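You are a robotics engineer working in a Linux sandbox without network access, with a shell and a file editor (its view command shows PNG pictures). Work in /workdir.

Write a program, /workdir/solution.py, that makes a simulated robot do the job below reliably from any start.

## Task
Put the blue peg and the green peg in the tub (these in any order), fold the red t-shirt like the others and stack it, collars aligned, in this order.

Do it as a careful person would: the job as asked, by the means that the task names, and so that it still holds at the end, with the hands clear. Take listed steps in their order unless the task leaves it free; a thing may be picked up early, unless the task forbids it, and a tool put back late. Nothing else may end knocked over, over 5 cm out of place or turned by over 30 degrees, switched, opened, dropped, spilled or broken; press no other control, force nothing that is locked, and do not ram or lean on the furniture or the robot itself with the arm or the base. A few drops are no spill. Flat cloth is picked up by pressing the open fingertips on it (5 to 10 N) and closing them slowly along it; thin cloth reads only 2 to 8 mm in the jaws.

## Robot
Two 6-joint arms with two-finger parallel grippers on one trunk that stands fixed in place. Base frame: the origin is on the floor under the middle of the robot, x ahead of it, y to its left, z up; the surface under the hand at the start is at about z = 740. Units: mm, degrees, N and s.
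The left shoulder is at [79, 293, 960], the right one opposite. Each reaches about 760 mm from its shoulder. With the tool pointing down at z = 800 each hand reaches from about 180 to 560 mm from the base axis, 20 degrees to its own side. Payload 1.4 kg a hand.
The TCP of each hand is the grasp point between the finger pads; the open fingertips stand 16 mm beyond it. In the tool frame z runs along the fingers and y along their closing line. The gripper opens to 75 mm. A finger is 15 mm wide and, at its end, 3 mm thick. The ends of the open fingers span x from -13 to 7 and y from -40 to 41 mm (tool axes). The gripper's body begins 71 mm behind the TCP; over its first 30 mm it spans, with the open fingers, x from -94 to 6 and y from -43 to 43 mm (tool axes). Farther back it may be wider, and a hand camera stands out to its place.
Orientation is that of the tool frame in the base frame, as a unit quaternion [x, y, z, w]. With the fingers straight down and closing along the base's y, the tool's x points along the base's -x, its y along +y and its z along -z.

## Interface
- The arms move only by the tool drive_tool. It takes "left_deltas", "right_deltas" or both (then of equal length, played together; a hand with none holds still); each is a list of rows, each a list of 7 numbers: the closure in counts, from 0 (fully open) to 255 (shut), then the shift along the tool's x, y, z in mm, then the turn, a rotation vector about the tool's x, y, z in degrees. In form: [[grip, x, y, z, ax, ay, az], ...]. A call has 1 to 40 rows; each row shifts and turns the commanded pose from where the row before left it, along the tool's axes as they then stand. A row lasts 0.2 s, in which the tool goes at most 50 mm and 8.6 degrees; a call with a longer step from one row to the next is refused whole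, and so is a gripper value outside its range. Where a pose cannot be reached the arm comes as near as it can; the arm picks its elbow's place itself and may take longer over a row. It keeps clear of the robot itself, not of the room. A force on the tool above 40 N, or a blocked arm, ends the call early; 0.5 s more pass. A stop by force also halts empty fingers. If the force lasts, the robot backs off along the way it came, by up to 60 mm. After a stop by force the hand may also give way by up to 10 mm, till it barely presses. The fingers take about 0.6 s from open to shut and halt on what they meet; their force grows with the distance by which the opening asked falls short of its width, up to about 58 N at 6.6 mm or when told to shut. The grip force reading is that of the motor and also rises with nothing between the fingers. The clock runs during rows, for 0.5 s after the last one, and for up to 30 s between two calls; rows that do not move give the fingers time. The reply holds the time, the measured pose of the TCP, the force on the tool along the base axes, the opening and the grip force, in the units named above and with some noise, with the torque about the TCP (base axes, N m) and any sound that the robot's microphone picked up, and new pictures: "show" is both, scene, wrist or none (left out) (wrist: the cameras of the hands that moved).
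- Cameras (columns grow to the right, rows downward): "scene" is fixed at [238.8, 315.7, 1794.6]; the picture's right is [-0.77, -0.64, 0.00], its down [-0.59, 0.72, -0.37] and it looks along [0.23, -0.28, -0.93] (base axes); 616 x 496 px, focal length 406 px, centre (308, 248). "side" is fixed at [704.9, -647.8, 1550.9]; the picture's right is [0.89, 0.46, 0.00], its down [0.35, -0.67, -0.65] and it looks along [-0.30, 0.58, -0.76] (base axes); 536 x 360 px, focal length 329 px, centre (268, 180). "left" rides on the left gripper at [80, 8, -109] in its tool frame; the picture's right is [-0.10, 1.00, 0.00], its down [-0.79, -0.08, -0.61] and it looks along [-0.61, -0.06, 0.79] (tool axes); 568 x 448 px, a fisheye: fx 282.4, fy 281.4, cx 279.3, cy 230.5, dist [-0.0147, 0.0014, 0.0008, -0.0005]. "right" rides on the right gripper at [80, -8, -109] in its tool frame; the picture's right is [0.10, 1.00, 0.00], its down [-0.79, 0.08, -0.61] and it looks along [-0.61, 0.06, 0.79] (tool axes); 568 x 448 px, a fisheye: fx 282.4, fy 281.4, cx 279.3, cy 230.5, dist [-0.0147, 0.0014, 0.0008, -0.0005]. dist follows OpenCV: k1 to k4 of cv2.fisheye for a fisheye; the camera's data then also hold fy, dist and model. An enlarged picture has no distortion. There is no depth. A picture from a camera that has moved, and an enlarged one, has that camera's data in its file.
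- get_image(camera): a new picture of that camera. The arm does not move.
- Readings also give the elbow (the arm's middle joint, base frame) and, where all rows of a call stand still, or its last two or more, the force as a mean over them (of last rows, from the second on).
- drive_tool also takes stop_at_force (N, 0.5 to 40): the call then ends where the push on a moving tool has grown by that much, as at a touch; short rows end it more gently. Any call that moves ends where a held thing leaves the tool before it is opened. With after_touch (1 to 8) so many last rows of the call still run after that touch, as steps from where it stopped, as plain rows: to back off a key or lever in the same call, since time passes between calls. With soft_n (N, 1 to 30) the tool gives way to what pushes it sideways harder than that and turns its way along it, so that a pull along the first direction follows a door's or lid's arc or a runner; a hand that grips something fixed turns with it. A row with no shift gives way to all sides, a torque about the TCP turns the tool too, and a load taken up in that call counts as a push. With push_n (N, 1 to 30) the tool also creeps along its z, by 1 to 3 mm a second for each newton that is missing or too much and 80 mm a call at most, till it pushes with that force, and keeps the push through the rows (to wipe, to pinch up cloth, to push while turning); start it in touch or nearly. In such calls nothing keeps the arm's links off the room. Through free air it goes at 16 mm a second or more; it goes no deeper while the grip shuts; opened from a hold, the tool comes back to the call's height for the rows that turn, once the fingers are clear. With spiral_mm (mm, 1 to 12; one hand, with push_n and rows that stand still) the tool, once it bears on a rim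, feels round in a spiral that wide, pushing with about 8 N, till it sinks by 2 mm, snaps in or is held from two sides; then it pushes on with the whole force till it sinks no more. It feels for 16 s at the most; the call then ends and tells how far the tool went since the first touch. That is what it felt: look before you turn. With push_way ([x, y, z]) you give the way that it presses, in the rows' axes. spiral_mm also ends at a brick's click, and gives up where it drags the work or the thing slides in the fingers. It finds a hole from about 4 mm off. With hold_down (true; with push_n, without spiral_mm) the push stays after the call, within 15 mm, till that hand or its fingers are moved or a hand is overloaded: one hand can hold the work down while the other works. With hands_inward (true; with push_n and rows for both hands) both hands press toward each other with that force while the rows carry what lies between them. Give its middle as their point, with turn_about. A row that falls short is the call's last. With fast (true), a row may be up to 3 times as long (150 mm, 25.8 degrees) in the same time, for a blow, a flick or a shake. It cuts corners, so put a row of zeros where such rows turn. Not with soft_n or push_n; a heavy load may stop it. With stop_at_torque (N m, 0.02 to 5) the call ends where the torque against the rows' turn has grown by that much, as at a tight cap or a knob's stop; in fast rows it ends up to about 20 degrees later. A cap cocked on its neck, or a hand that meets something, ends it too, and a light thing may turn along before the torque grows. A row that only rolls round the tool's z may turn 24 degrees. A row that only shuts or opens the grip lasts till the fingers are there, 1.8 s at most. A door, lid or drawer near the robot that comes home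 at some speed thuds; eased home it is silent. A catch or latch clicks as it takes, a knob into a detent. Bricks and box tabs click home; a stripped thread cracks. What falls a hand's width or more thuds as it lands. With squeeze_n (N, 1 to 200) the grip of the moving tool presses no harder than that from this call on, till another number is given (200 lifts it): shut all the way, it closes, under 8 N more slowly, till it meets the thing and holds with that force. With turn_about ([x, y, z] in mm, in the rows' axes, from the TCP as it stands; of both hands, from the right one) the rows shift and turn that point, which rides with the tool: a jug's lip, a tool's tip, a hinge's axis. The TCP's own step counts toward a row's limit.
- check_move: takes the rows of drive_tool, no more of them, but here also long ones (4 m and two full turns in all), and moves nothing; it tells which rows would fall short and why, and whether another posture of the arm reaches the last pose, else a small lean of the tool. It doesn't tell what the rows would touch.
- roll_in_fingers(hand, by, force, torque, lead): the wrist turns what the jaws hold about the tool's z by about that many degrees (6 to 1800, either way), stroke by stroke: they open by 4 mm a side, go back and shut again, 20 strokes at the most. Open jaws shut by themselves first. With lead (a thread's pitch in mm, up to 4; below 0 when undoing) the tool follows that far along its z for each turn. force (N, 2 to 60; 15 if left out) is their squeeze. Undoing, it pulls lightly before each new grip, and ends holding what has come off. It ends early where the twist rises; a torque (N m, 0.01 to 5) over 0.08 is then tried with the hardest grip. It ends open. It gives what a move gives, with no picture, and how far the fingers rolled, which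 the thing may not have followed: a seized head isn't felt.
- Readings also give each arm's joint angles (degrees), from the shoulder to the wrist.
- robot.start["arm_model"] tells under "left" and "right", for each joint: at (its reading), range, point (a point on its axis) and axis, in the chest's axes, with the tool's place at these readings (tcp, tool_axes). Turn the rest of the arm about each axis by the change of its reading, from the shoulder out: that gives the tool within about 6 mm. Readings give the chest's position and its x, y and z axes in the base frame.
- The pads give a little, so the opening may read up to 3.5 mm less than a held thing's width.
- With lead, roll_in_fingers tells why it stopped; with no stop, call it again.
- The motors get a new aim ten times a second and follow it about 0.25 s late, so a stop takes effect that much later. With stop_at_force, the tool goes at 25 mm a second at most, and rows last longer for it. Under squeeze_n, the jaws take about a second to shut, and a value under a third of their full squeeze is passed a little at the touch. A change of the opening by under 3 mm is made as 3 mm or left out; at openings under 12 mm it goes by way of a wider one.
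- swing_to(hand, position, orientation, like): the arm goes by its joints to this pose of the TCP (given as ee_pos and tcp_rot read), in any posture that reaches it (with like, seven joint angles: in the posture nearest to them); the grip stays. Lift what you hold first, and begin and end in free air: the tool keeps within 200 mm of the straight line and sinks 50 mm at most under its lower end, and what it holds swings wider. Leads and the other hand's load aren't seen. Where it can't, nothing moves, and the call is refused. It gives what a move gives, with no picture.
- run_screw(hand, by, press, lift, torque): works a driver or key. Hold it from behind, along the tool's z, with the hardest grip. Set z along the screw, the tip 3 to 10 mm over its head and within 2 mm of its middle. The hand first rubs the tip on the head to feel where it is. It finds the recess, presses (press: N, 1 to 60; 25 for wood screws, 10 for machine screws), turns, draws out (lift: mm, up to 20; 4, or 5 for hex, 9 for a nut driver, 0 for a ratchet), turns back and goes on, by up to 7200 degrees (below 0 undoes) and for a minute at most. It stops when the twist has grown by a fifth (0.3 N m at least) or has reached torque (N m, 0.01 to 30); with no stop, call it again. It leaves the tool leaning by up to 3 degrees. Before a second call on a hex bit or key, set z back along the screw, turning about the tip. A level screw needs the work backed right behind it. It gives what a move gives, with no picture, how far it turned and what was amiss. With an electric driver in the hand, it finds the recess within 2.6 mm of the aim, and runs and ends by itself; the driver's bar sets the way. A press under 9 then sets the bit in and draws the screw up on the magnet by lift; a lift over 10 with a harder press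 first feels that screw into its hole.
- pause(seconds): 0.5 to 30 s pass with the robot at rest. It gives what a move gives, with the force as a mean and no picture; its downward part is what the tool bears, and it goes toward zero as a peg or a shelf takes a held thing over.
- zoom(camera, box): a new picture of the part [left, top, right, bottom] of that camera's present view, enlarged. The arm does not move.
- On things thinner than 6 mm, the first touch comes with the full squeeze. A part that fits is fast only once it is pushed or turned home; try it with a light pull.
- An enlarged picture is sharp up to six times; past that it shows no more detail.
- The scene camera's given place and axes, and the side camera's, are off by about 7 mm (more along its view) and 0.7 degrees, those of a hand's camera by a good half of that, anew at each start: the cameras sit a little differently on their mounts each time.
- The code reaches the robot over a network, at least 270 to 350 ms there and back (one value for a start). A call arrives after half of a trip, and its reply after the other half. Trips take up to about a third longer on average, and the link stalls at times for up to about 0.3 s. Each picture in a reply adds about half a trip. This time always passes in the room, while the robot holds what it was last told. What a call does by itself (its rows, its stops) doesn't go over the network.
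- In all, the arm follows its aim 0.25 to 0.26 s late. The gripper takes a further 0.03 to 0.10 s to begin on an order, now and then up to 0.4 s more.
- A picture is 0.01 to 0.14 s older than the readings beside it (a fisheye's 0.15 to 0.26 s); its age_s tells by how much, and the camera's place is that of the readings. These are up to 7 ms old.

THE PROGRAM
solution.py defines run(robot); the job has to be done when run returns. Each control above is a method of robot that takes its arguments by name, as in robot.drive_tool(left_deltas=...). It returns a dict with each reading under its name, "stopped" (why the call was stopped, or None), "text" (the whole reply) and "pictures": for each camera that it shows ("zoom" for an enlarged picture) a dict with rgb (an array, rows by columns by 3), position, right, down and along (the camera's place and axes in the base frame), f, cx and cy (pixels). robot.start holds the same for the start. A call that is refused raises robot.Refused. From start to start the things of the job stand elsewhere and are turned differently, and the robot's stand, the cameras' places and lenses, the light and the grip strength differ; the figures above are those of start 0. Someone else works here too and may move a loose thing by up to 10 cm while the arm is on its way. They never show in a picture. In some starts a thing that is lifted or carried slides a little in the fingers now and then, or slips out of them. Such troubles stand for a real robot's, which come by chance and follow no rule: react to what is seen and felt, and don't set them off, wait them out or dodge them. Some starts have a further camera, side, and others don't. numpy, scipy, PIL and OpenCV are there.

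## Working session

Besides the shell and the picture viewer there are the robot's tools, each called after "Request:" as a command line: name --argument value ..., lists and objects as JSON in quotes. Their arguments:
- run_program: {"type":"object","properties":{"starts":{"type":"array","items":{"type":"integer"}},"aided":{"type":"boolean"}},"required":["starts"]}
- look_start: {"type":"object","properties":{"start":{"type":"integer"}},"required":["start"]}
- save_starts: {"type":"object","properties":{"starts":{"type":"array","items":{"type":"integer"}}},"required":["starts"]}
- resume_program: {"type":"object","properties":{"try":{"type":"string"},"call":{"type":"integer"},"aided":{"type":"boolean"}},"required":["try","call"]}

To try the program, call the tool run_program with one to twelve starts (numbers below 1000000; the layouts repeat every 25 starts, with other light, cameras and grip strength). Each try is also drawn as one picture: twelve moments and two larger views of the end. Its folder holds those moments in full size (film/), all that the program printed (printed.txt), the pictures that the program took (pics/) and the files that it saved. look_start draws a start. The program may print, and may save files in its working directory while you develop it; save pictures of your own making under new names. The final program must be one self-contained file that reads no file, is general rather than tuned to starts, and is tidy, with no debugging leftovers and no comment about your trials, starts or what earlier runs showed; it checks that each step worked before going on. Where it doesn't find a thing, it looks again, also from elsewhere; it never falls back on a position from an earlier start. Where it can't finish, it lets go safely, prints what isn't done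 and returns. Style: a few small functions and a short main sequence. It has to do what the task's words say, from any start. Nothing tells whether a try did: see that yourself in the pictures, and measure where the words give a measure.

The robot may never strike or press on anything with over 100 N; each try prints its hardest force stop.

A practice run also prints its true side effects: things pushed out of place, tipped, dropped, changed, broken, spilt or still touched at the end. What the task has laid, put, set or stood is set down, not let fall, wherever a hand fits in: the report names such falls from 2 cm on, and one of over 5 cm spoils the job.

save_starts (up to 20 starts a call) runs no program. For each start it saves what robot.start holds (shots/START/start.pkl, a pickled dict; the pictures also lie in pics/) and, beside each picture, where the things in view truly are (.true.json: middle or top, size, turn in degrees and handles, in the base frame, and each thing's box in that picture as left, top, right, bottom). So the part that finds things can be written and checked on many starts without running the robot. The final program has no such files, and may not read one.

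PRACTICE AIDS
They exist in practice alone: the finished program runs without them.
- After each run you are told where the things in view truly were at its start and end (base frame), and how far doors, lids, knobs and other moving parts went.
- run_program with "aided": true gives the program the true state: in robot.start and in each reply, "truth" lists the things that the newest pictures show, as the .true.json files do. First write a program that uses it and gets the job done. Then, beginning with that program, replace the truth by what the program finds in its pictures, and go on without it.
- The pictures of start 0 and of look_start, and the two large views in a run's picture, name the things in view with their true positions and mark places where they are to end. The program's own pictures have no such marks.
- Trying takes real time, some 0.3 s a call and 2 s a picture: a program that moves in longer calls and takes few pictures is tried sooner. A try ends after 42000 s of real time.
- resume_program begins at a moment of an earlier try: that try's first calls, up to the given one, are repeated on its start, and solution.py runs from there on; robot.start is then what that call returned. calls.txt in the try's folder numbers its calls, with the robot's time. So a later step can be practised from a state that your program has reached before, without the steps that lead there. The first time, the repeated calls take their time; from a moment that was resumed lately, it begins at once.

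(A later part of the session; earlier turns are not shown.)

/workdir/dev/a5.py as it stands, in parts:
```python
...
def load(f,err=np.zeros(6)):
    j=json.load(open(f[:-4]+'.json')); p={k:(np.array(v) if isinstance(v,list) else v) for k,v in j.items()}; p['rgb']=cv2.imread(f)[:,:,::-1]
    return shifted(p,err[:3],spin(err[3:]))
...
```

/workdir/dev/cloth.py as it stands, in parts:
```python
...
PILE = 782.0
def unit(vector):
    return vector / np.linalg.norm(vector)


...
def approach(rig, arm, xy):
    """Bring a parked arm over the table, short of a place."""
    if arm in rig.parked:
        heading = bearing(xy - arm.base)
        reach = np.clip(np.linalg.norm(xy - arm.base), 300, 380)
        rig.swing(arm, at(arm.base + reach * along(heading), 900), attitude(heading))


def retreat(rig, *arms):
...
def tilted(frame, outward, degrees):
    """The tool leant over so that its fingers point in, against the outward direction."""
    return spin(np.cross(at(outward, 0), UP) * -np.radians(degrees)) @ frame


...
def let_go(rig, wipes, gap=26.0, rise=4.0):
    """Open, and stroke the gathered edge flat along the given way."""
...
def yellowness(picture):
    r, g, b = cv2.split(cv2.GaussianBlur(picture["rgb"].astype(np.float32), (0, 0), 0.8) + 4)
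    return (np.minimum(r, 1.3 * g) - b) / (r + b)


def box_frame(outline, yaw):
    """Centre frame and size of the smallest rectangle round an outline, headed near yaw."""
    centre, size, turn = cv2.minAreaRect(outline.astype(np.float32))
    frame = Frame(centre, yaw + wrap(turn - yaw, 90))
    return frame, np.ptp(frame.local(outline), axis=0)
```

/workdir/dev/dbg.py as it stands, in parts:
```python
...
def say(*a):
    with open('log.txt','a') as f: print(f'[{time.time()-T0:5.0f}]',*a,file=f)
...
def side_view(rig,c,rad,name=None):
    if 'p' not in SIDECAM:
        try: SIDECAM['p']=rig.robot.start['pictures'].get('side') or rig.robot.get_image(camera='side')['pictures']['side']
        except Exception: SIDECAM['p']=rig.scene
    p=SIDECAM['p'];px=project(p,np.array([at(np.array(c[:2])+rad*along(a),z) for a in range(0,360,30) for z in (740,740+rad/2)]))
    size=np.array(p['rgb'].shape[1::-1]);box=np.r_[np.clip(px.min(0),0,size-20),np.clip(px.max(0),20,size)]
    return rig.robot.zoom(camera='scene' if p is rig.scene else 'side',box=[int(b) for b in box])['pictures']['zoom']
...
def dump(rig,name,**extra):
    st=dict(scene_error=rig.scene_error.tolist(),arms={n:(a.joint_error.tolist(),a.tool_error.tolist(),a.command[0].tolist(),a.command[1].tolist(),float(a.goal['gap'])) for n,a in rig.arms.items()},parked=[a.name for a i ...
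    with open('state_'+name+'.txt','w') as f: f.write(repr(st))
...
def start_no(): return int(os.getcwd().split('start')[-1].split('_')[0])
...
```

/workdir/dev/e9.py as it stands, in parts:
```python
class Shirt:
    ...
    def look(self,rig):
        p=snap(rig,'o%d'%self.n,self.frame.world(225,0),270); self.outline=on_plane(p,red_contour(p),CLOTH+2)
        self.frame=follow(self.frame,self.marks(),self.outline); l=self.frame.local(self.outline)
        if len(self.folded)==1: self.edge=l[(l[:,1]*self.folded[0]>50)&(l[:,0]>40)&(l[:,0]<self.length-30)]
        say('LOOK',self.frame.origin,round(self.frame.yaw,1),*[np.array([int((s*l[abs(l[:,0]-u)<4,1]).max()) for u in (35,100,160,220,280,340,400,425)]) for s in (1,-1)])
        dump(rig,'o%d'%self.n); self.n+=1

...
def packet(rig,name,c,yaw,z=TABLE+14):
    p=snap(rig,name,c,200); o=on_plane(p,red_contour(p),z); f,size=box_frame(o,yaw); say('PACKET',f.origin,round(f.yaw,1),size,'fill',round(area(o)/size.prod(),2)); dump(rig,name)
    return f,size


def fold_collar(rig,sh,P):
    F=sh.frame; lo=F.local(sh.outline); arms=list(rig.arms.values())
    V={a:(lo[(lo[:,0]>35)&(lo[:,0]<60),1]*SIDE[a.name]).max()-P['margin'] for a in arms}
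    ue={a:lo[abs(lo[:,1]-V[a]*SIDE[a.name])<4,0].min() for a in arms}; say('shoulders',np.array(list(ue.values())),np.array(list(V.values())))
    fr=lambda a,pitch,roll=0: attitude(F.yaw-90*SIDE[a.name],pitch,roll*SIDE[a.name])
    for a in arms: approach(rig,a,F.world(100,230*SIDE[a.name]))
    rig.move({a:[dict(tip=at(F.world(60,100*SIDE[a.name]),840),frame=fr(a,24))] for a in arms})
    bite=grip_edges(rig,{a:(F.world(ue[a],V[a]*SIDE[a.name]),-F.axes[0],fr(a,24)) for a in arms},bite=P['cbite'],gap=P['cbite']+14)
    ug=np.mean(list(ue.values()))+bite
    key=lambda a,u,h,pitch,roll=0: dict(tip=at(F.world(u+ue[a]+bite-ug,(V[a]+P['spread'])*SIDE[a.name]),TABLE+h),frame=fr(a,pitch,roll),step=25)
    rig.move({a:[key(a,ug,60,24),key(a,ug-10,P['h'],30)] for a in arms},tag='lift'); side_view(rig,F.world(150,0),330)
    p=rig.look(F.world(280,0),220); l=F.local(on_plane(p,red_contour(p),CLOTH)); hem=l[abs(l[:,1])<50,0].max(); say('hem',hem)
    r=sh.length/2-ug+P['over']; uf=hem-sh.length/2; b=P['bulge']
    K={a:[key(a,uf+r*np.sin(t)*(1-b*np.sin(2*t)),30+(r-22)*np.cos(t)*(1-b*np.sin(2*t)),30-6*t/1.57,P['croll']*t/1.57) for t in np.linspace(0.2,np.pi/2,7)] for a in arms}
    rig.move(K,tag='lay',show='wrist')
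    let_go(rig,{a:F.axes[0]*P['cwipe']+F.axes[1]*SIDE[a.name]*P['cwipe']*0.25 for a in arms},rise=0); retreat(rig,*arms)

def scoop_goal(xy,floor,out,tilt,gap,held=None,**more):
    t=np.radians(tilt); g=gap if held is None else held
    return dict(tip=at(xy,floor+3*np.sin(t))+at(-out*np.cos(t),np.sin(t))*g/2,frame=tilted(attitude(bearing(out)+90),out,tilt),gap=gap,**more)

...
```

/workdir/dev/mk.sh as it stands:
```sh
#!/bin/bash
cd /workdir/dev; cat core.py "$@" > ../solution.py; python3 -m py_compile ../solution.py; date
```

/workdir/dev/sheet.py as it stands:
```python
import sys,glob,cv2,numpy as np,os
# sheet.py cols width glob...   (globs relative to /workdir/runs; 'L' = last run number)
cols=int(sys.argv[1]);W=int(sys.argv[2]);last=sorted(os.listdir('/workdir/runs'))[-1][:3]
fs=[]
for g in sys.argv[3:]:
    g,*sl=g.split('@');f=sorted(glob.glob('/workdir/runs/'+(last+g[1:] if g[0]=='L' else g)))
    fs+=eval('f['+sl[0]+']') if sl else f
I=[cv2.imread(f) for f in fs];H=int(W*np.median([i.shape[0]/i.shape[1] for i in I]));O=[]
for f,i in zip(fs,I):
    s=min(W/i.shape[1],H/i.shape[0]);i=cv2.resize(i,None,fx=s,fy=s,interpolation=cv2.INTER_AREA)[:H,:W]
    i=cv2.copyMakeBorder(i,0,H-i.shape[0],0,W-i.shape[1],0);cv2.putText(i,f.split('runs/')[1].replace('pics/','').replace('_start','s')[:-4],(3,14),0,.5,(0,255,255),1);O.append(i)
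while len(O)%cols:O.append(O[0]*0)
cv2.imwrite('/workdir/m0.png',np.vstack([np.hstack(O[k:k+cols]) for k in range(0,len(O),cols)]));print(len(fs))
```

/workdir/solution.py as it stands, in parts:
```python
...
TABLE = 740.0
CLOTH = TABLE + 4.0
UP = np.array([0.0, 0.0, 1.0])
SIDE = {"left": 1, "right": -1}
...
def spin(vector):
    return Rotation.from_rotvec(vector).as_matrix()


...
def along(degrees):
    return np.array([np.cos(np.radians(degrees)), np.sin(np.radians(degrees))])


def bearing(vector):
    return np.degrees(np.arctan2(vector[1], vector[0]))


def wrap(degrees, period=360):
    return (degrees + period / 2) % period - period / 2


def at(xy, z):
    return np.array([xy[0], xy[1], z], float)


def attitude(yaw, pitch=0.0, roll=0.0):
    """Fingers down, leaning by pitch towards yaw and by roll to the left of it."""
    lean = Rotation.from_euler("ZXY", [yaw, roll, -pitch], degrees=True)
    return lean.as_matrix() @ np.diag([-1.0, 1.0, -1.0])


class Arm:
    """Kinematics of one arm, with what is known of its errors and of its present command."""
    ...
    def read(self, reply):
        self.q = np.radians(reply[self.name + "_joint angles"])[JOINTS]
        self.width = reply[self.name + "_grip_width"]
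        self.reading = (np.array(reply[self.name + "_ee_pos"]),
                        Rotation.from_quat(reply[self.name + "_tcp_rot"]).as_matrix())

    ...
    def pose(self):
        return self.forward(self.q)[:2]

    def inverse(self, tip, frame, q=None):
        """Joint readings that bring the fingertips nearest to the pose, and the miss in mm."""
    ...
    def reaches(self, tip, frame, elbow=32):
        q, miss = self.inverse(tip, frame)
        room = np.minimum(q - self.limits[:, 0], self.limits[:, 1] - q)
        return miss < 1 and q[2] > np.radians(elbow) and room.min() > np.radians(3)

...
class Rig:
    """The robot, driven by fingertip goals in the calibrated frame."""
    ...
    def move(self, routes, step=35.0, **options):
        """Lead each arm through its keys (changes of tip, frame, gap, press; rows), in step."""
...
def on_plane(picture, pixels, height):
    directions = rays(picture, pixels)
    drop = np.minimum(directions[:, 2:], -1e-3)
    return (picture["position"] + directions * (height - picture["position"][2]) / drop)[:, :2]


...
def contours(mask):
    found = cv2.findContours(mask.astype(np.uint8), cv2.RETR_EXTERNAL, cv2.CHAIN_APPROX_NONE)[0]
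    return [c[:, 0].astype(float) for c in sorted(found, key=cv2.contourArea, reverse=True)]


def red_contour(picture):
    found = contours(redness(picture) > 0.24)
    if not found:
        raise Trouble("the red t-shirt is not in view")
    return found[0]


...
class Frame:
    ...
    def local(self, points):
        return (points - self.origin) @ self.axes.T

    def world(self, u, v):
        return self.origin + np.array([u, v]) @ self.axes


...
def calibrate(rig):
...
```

```bash
cd /workdir; cat > dev/rep.sh <<'E'
#!/bin/bash
cd /workdir; n=$(ls runs | tail -1 | cut -c1-3); pat=${1:-'MISS|PACKET|Trouble:|Error'}
for d in $(ls -d runs/${n}_* | sort -V); do echo "== $d"; grep LOOK $d/log.txt | tail -1 | cut -c8-190; grep -E "$pat" $d/log.txt | cut -c8-170; done
E
chmod +x dev/rep.sh; dev/rep.sh; python3 dev/sheet.py 6 300 'L_start8/o[345].png' 'L_start33/o[345].png' 'L_start58/o[345].png' 'L_start83/o[345].png' 'L_start108/o[345].png' 'L_start133/o[345].png'
```

```text
== runs/011_start8
 LOOK [238.4 -11.7] 4.1 [97 96 91 86 85 83 74 69] [95 88 87 83 83 83 79 76]
 PACKET [423.9   3. ] 0.8 [213.9 187.8] fill 0.89
th>.Trouble: stopped in row 2 (right hand): the force on the tool passed its limit at 40 N (the readings are from after the stop); the commanded pose is now the me
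== runs/011_start33
 LOOK [227.   -2.6] 1.9 [91 90 85 90 87 84 77 74] [98 99 95 96 96 88 79 75]
 PACKET [421.9   3.3] -1.7 [215.8 202.9] fill 0.89
th>.Trouble: stopped in row 8 (right hand): the force on the tool passed its limit at 40 N (the readings are from after the stop); the commanded pose is now the me
== runs/011_start58
 LOOK [240.2  14.2] -1.9 [87 85 90 92 92 88 86 85] [ 99  97  88  84  89 102 117  91]
 PACKET [416.7  11.5] -3.9 [210.1 203.3] fill 0.91
th>.Trouble: stopped in row 8 (right hand): the force on the tool passed its limit at 40 N (the readings are from after the stop); the commanded pose is now the me
== runs/011_start83
 LOOK [228.9 -18.8] 5.1 [105 106  93  91  88  85 101 100] [97 94 94 95 94 94 95 94]
 MISSED
 PACKET [410.8  12.2] 3.3 [203.3 218. ] fill 0.89
th>.Trouble: the right hand cannot reach [ 297. -560.  860.]
== runs/011_start108
 LOOK [227.1  -7.6] 3.0 [87 82 83 84 82 80 74 72] [100  97  95  95  92  89  84  83]
 PACKET [412.9  -6.3] 1.5 [213.1 187.9] fill 0.91
 PACKET [ 290.7 -439. ] 10.9 [207.  197.3] fill 0.88
== runs/011_start133
 LOOK [223.2  -2.3] 1.3 [ 85  88  87  84  96 129 151 105] [104 102  95  95  97  99  95  90]
th>.Trouble: the left hand cannot reach [517.  86. 770.]
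12
```

View /workdir/m0.png

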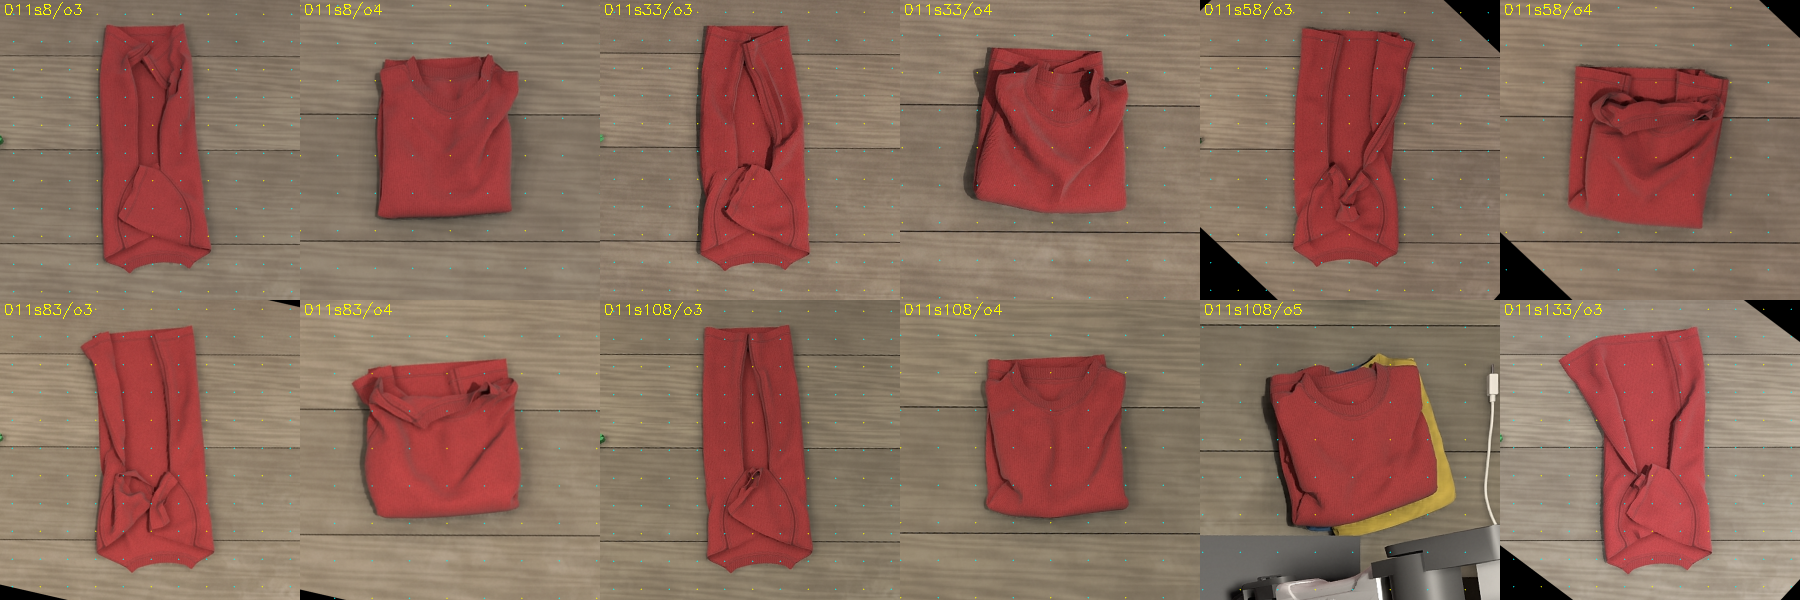

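```bash
cd /workdir; for s in 8 33 58; do grep -B4 FAILED runs/011_start$s/log.txt | grep -v TEXT | cut -c16-120; done; tail -n 11 runs/011_start108/log.txt | cut -c1-125; python3 dev/sheet.py 4 440 'L_start108/pics/*right.png@-4:' 'L_start108/pics/*zoom.png@-7:-3'  'L_start8/pics/*right.png@-2:' 'L_start58/pics/*right.png@-2:'
```

```text
feel r goal [410.2 -94.7 762.9] off [-4.6  1.3  2.6] rot [-0.4  0.6  0.9] F [-2.2 -0.5  8.8] w 50.2 
slide r goal [409.5 -44.7 765.5] off [  7.3 -25.9   1. ] rot [ 1.7 -1.5  5.1] F [ -1.5 -12.1  12.8] w 50.
shut r goal [420.5 -60.5 764.4] off [0. 0. 0.] rot [0. 0. 0.] F [-0.6  0.8  0. ] w 36.5 stopped in row 2 
^^^^^^^^^^^^^^^^^^^^^^^^^^^^^^^^^^^^^^^^^^^^^^^^^^^^^^^^^^^^^^^^^^^^^^^^^^^^^^^^^^^
pin l goal [408.4  53.7 754. ] off [-3.  -1.1 -2.8] rot [0.4 0.3 0.4] F [-0.1 -0.8  2.5] w 0.0 
feel r goal [403.9 -97.9 759.8] off [0.4 1.5 3. ] rot [-0.2 -0.   0.2] F [-0.3 -1.8  8.9] w 49.3 
slide r goal [416.6 -73.6 762.9] off [0. 0. 0.] rot [0. 0. 0.] F [-0.9  0.7 -0.6] w 49.7 stopped in row 8
 ~~~~~~~~^^^^^^^^^^^^^^^^^^^^^^^^^^^^^^^^^^^^^^^^^^^^^^^^^^^^^^^^^^^^^^^^^^^^^^^^^^
[416.7  11.5] -3.9 [210.1 203.3] fill 0.91
feel r goal [394.5 -94.4 764.2] off [-4.3  1.7 12.3] rot [-2.4  1.2  2.1] F [-4.8 -2.6 12.5] w 49.9 
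slide r goal [404.8 -73.2 777.8] off [0. 0. 0.] rot [0. 0. 0.] F [ 0.   0.8 -0.4] w 50.6 stopped in row 8
 ~~~~~~~~^^^^^^^^^^^^^^^^^^^^^^^^^^^^^^^^^^^^^^^^^^^^^^^^^^^^^^^^^^^^^^^^^^^^^^^^^^
[ 2373]  167.8 retreat r goal [ 435.9 -163.3  880. ] off [-1.3  3.7 -1.3] rot [-0.6  0.2 -1.3] F [-7.5 -1.7 -1.7] w 25.8 
[ 2386] PACKET [412.9  -6.3] 1.5 [213.1 187.9] fill 0.91
[ 2400]  179.8 feel r goal [ 400.6 -108.   765.4] off [-2.8  2.2  0.9] rot [-0.   0.6  0.8] F [-4.5  0.6  8.2] w 50.1 
[ 2417]  182.3 slide r goal [399.3 -58.  766.3] off [  9.5 -12.8   0.8] rot [ 1.  -2.1  1.3] F [ 3.3 -7.2  2.6] w 50.1 
[ 2473]  185.1 shut r goal [399.5 -66.5 748.1] off [4.5 1.4 4. ] rot [-1.4 -0.4 -2.3] F [-3.7  0.5  3.7] w 7.8 
[ 2583]  189.2 drag r goal [ 363.7 -178.6  878.4] off [ 2.2  3.  -0.5] rot [-0.3 -0.  -0. ] F [ 3.2 -0.3 -2. ] w 7.2 
[ 2682]  193.6 drag r goal [ 290.6 -392.1  865.7] off [1.  2.7 0.8] rot [-0.4 -0.3  0.1] F [-4.8  5.  -0.8] w 7.2 
[ 2783]  197.0 drag r goal [ 286.1 -505.7  812.4] off [1.5 4.3 2.3] rot [-0.5 -0.4  0.3] F [-4.2  6.3  0.1] w 7.2 
[ 2881]  201.3 release r goal [ 297.6 -550.5  860. ] off [10.3 -7.3 -4.8] rot [ 2.8 -0.9 -1.2] F [ 0.5  0.3 -2.2] w 36.0 
[ 2896]  204.4 retreat r goal [ 297.6 -550.5  880. ] off [ 1.  -1.1 -1.3] rot [-0.6  0.2 -0.9] F [ 4.4 -4.5  1.6] w 36.0 
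[ 2905] PACKET [ 290.7 -439. ] 10.9 [207.  197.3] fill 0.88
12
```

View /workdir/m0.png

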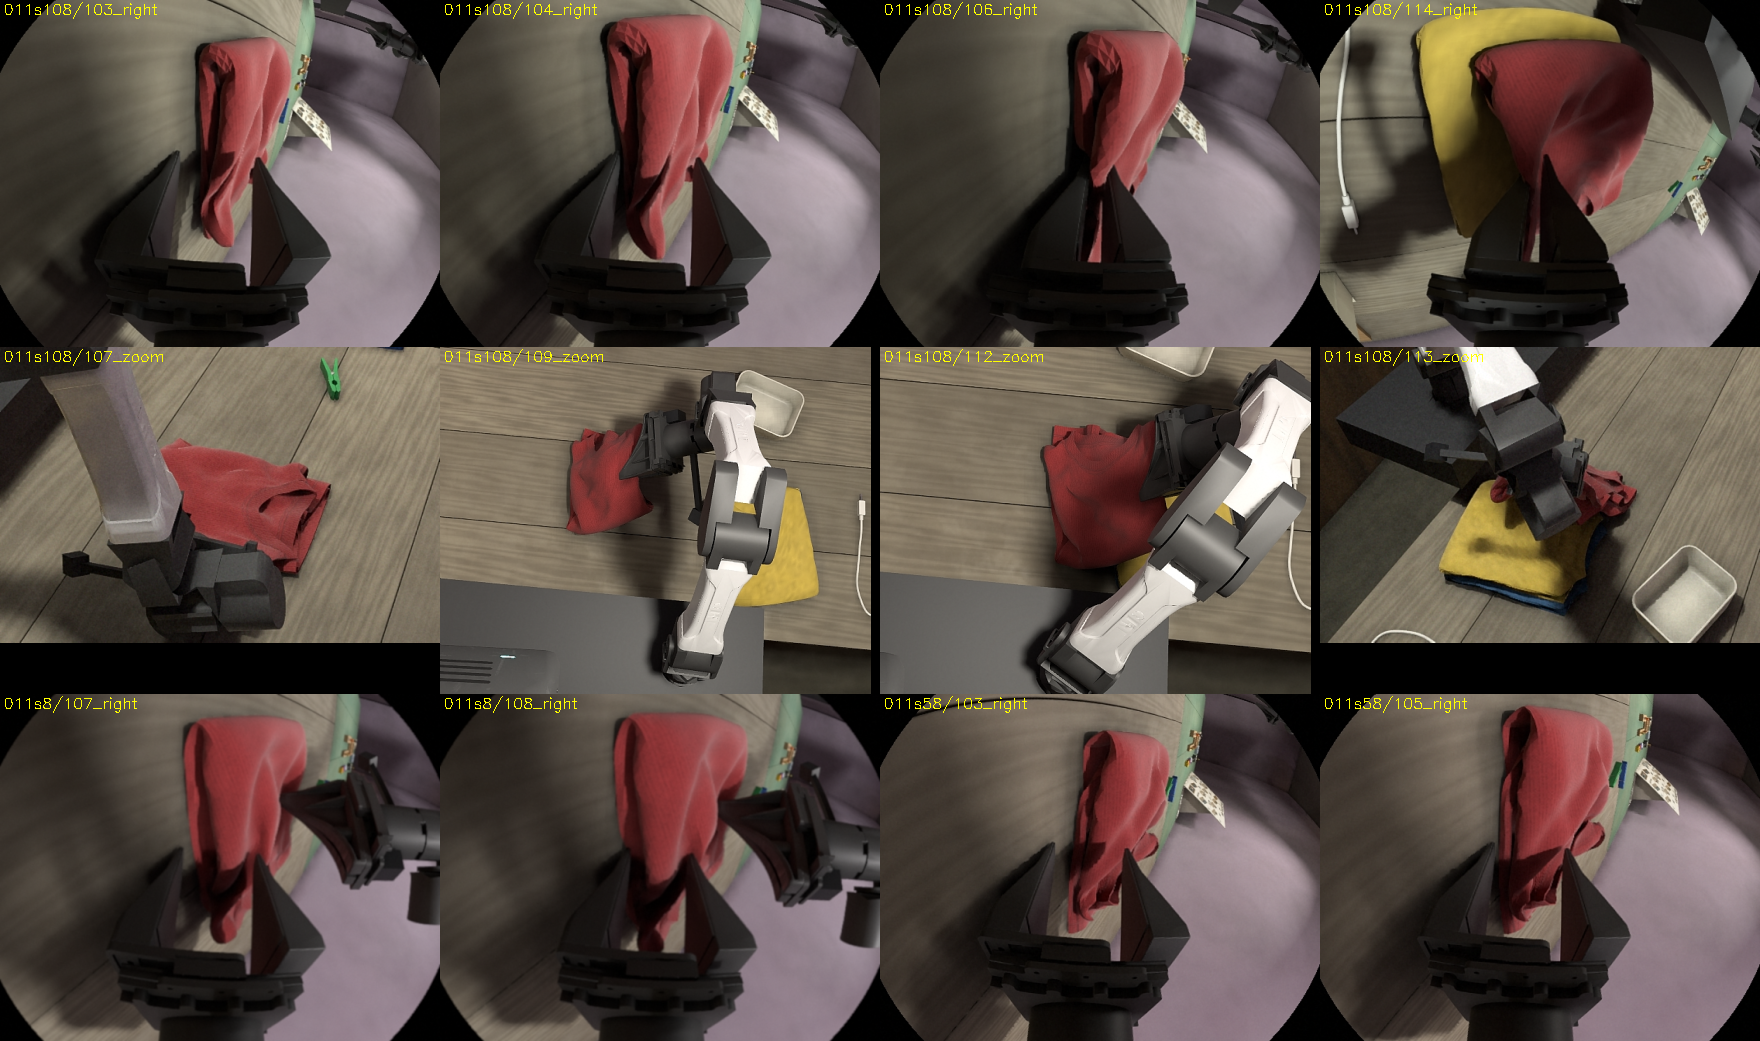

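```bash
cd /workdir; python3 dev/sheet.py 6 290 'L_start108/o[02].png' 'L_start58/o[02].png' 'L_start83/o[02].png' 'L_start133/o[02].png' 'L_start33/o[02].png' 'L_start8/o[02].png'; for s in 108 58 83 133 33 8; do echo $s $(grep -E ' hem [lr]| shut ' runs/011_start$s/log.txt | sed -n '1,2p;4,5p' | sed 's/.*off//;s/rot.*w/w/'); done
```

```text
12
108 [0. 3.6 2.2] w 3.3 [-6.4 5.6 -6.7] w 3.3 [ 0. -7.4 2.1] w 3.3 [-0.5 -5.5 1.6] w 3.3
58 [-3.1 6.1 -1. ] w 3.2 [ 0.5 5.5 -7.1] w 3.2 [ 1.4 -6.3 4.3] w 2.9 [-0.4 -5.9 5.9] w 2.9
83 [-1.5 1.5 0.8] w 0.0 [-1.6 5.9 -1.4] w 3.7 [ 1. 3.5 -2.7] w 1.4 [ 2.7 -6. 3.8] w 4.1
133 [-1.9 4.7 -0.8] w 3.3 [-3.9 3.9 -8.4] w 3.3 [ 1.1 -6.4 2. ] w 3.1 [-0.2 -3.9 3.7] w 3.1
33 [-0.8 6.4 1.4] w 3.1 [ -6.2 5.6 -11.8] w 3.1 [ 1.2 -5.6 2.7] w 3.1 [ 0.2 -5.3 -0.2] w 3.1
8 [-1. 8.8 2.1] w 3.0 [-3.3 4.1 -4.4] w 3.0 [ 1.9 -5.4 4.6] w 3.0 [ 1.7 -3.9 2.9] w 3.0
```

View /workdir/m0.png

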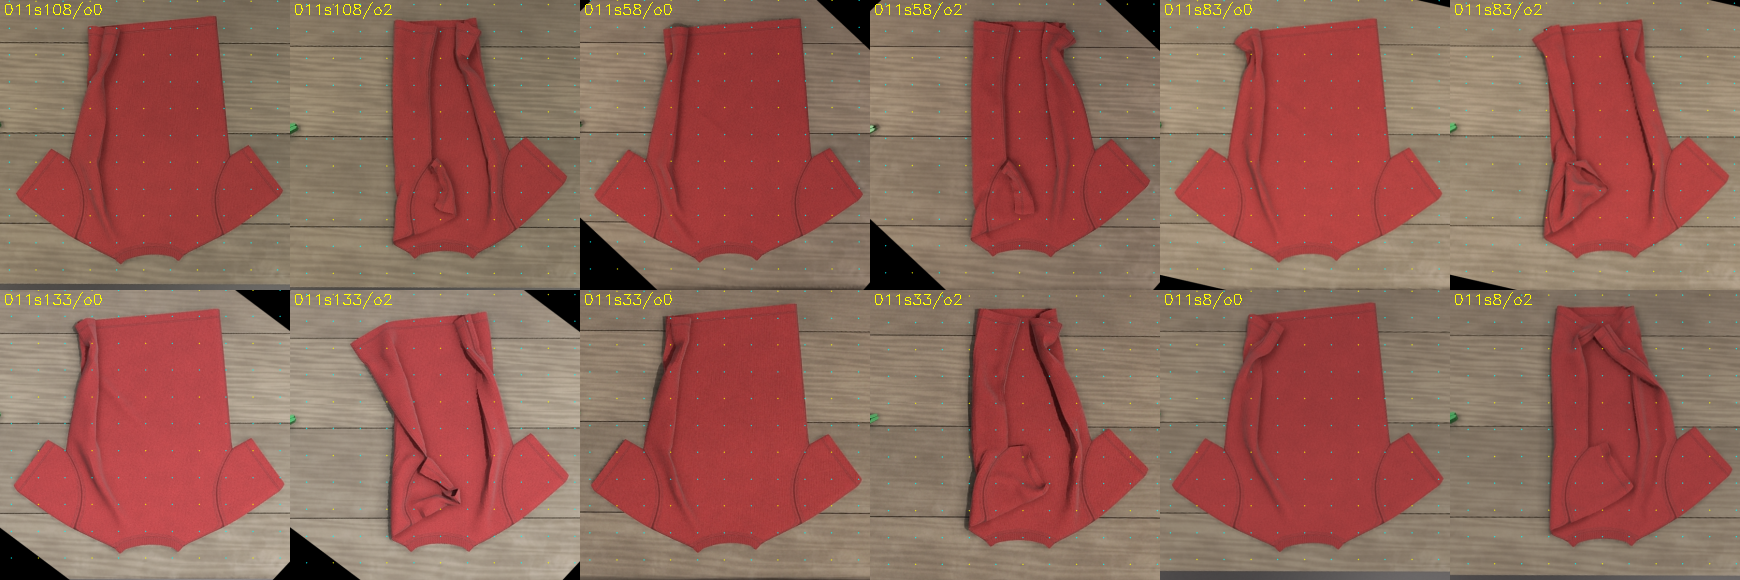

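```bash
cd /workdir/dev; python3 - <<'E'
s=open('e9.py').read()
head=s[:s.index('def scoop_goal')]
head=head.replace("let_go(rig,{a:F.axes[0]*P['cwipe']+F.axes[1]*SIDE[a.name]*P['cwipe']*0.25 for a in arms},rise=0)","let_go(rig,{a:np.zeros(2) for a in arms},rise=0)")
new='''
def lean(out,tilt,roll=0.0):
    return tilted(attitude(wrap(bearing(out)+90,180)),out,tilt)@spin([0,0,-np.sign(out[1])*np.radians(roll)])

def scoop_goal(xy,floor,out,tilt,gap,held=None,**more):
    t=np.radians(tilt); g=gap if held is None else held
    return dict(tip=at(xy,floor+3*np.sin(t))+at(-out*np.cos(t),np.sin(t))*g/2,frame=lean(out,tilt),gap=gap,**more)

def scoop(rig,edges,depth,tilt,gap,held,clear):
    floors=dict.fromkeys(edges,TABLE)
    def G(s,z,gap=gap,**m): return {a:scoop_goal(E-out*s,floors[a]+z,out,tilt,gap,**m) for a,(E,out) in edges.items()}
    def go(*st,**o): rig.move({a:[g[a] for g in st] for a in edges},**o)
    for a,(E,out) in edges.items(): approach(rig,a,E+out*120+[50,0])
    go(G(-20,90),G(-20,20),G(-20,0,step=8),G(-20,0,press=4.,rows=2),tag='feel',show='wrist')
    floors={a:TABLE+np.clip(a.pose()[0][2]-a.goal['tip'][2],-8,12) for a in edges}
    go(G(-20,10,press=0.),G(-16,clear,step=4),G(depth,clear,step=7),G(depth,clear),tag='slide',show='wrist')
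    go(G(depth,clear,0.,held=held,rows=6),G(depth,clear,0.,held=held,rows=3),tag='shut',show='wrist',squeeze_n=25)

def scoop_collar(rig,sh,P):
    F=sh.frame; lo=F.local(sh.outline); arms=list(rig.arms.values()); us=P['us']; depth=P['cdepth']
    V={a:(lo[abs(lo[:,0]-us)<8,1]*SIDE[a.name]).max() for a in arms}; say('shoulders',np.array(list(V.values())))
    out=lambda a,splay: along(F.yaw+SIDE[a.name]*(90-splay))
    scoop(rig,{a:(F.world(us+5,V[a]*SIDE[a.name]),out(a,15)) for a in arms},depth,66,40.,5,P['clear'])
    key=lambda a,u,h,tilt,roll,splay: dict(tip=at(F.world(u,(V[a]-depth+P['spread'])*SIDE[a.name]),TABLE+h),frame=lean(out(a,splay),tilt,roll),step=25)
    rig.move({a:[key(a,us,50,66,15,15),key(a,us,P['h'],66,70,10)] for a in arms},tag='lift',show='wrist'); side_view(rig,F.world(150,0),330)
    p=rig.look(F.world(280,0),220); l=F.local(on_plane(p,red_contour(p),CLOTH)); hem=l[abs(l[:,1])<50,0].max(); say('hem',hem)
    r=sh.length/2-us+P['over']; uf=hem-sh.length/2; b=P['bulge']
    K={a:[key(a,uf+r*np.sin(t)*(1-b*np.sin(2*t)),30+(r-22)*np.cos(t)*(1-b*np.sin(2*t)),66-21*(t/1.57)**2,70+(P['roll']-70)*t/1.57,10*(1-t/1.57)) for t in np.linspace(0.2,np.pi/2,7)] for a in arms}
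    rig.move(K,tag='lay',show='wrist'); side_view(rig,F.world(150,0),250)
    rig.move({a:[dict(gap=24.,rows=2),dict(rows=2),dict(tip=a.goal['tip']-a.goal['frame'][:,2]*45,step=12),dict(tip=a.goal['tip']-a.goal['frame'][:,2]*100+UP*30),dict(frame=lean(out(a,0),30))] for a in arms},tag='release',squeeze_n=200)
    retreat(rig,*arms)

def carry(rig,f,size,pile,P):
    a=rig.right; d=P['d']; depth=P['depth']; tilt=P['tilt']; n0=-f.axes[1]; n1=-pile.axes[1]; E=f.world(d,-size[1]/2)
    scoop(rig,{a:(E,n0)},depth,tilt,50.,10,P['clear'])
    start=E-n0*depth; r=size[1]-depth; end=pile.world(d,-size[1]/2+depth); H=P['H']; edge=end-n1*r
    last=max(t for t in range(15,46,3) if t==15 or all(a.reaches(at(end+n1*k,z),lean(n1,t)) for k,z in ((0,PILE+10),(55,PILE+15),(30,PILE+70))))
    B=[start,start+n0*50,edge-n1*70,edge]; K=[scoop_goal(start+n0*8,TABLE+30,n0,tilt,0.,10,step=12)]
    for t in np.linspace(0,1,7)[1:]:
        xy=(1-t)**3*B[0]+3*t*(1-t)**2*B[1]+3*t*t*(1-t)*B[2]+t**3*B[3]; n=unit(n0*(1-t)+n1*t)
        K.append(scoop_goal(xy,np.interp(t,[0,.5,1],[775,PILE+H*0.55,PILE+H*0.85]),n,tilt+(P['top']-tilt)*t,0.,10,step=20))
    rig.move({a:K},tag='drag',show='wrist'); rig.look(pile.origin+[0,100],250)
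    K=[scoop_goal(edge+n1*r*np.cos(t),PILE+20+(H-20)*np.sin(t)/np.sin(1.28)*(1-P['cb']*np.sin(2*t)),n1,last+(P['top']-last)*t/1.28,0.,10,step=15) for t in np.linspace(1.28,0,8)]
    rig.move({a:K[:3]},tag='lay',show='wrist'); rig.look(pile.origin+[0,50],220); side_view(rig,pile.origin+[0,50],250)
    rig.move({a:K[3:]},tag='lay',show='wrist'); rig.look(pile.origin,200)
    rig.move({a:[scoop_goal(end,PILE+10,n1,last,0.,10,step=8),scoop_goal(end,PILE+10,n1,last,32.,rows=3),dict(rows=2),scoop_goal(end+n1*(depth+12),PILE+12,n1,last,32.,step=10),dict(tip=at(end+n1*30,860),frame=lean(n1,0))]},tag='release',squeeze_n=200)
    retreat(rig,a)

def experiment(robot):
    rig=Rig(robot); V=start_no()//25%8
    P=dict(order='hs',short=15,wipe=35,wrise=10,back=75,more=-2,rise=55,cbite=42,h=255,croll=-15,margin=13,spread=8,bulge=0.1,over=5,
           C='pinch',us=42,cdepth=28,roll=112,d=-15,depth=36,tilt=68,clear=1.,H=145,top=30,cb=0.05)
    P.update([{},dict(back=95,C='scoop',H=125),dict(back=95,more=6,croll=-22,h=275,H=165,clear=0.),dict(more=6,C='scoop',spread=3,top=45,clear=0.),
              dict(back=85,wipe=45,wrise=14,C='scoop',us=34,roll=100,cdepth=34,H=110,clear=2.),dict(back=85,rise=80,cbite=38,h=275,spread=12,H=145,top=45,d=0),
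              dict(back=115,more=6,C='scoop',spread=12,h=235,d=-30),dict(back=75,more=-8,wipe=50,croll=-22,h=275,bulge=0.03,H=155,top=20)][V])
    say('fit',calibrate(rig),P); dump(rig,'cal'); sh=Shirt(rig)
    p=rig.look(np.array([320.,-410]),260); pile,size=box_frame(on_plane(p,contours(yellowness(p)>0.28)[0],PILE-6),5); say('pile',pile.origin,pile.yaw,size)
    for s,arm in ((1,rig.left),(-1,rig.right)):
        sh.folded.append(s)
        for part in P['order']:
            (fold_sleeve if part=='s' else fold_hem)(rig,sh,s,arm,P); sh.look(rig)
    (fold_collar if P['C']=='pinch' else scoop_collar)(rig,sh,P)
    f,size=packet(rig,'o4',sh.frame.world(170,0),sh.frame.yaw)
    carry(rig,f,size,pile,P)
    packet(rig,'o5',pile.origin,pile.yaw,PILE+12)
'''
open('e10.py','w').write(head+new)
E
./mk.sh dbg.py cloth.py e10.py; cd ..; python3 - <<'E'
from solution import *
import pickle
st=pickle.load(open('/workdir/shots/8/start.pkl','rb'))
for name in SIDE:
  a=Arm(name,st); s=SIDE[name]; q=None
  for yaw in (3,):
    for x,h,tilt,roll,sp in ((270,5,66,0,15),(270,50,66,15,15),(270,255,66,70,10),(300,210,66,75,9),(400,150,60,92,5),(470,30,45,112,0),(500,30,45,112,0),(470,30,45,100,0)):
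        q,m=a.inverse(np.array([x,65*s,740.+h]),lean(along(yaw+s*(90-sp)),tilt,roll),q); print(name[0],x,h,np.degrees(q).round(),round(m,1))
for y,z,t in ((-355,905,30),(-355,905,45),(-400,930,30),(-400,950,30),(-400,930,45),(-400,940,20)):
    q,m=a.inverse(np.array([275.,y,z]),lean(along(-78),t)); print(y,z,t,np.degrees(q).round(),round(m,1))
for x in (440,460,480):
  for r in (15,22): print(x,r,a.reaches(np.array([x,-88,770.]),attitude(90,24,r),22),end=';')
E
```

```text
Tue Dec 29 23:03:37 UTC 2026
l 270 5 [ 16.  49. 129.  -6.  24.   9.] 0.1
l 270 50 [ 15.  41. 131.   2.  24.  22.] 0.0
l 270 255 [ 13.  -1. 133.  36.  25.  83.] 0.1
l 300 210 [ 11.  10. 133.  25.  25.  88.] 0.0
l 400 150 [  9.  30. 118.  21.  31. 106.] 0.0
l 470 30 [ 11.  48. 107.  11.  47. 118.] 49.6
l 500 30 [ 11.  52.  97.  17.  47. 118.] 45.8
l 470 30 [ 11.  49. 104.  13.  47. 118.] 4.7
r 270 5 [ 17.  51. 121.  12.  24.  -4.] 0.1
r 270 50 [ 16.  44. 122.  19.  24.   9.] 0.0
r 270 255 [ 13.   6. 125.  49.  24.  69.] 0.0
r 300 210 [ 11.  17. 124.  41.  24.  73.] 0.0
r 400 150 [  9.  35. 108.  35.  30.  94.] 0.0
r 470 30 [ 11.  51.  99.  22.  46. 118.] 17.5
r 500 30 [ 10.  56.  89.  29.  45. 118.] 13.9
r 470 30 [ 10.  53.  96.  24.  45. 110.] 0.0
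-355 905 30 [-26.  16. 106.  77.  67. -42.] 0.0
-355 905 45 [-31.  28.  99.  88.  59. -53.] 0.2
-400 930 30 [-33.  20.  95.  87.  69. -49.] 0.0
-400 950 30 [-33.  20.  92.  88.  69. -49.] 18.1
-400 930 45 [-37.  32.  86.  88.  63. -59.] 64.0
-400 940 20 [-29.  13.  99.  82.  75. -43.] 0.0
440 15 True;440 22 True;460 15 True;460 22 True;480 15 True;480 22 False;
```

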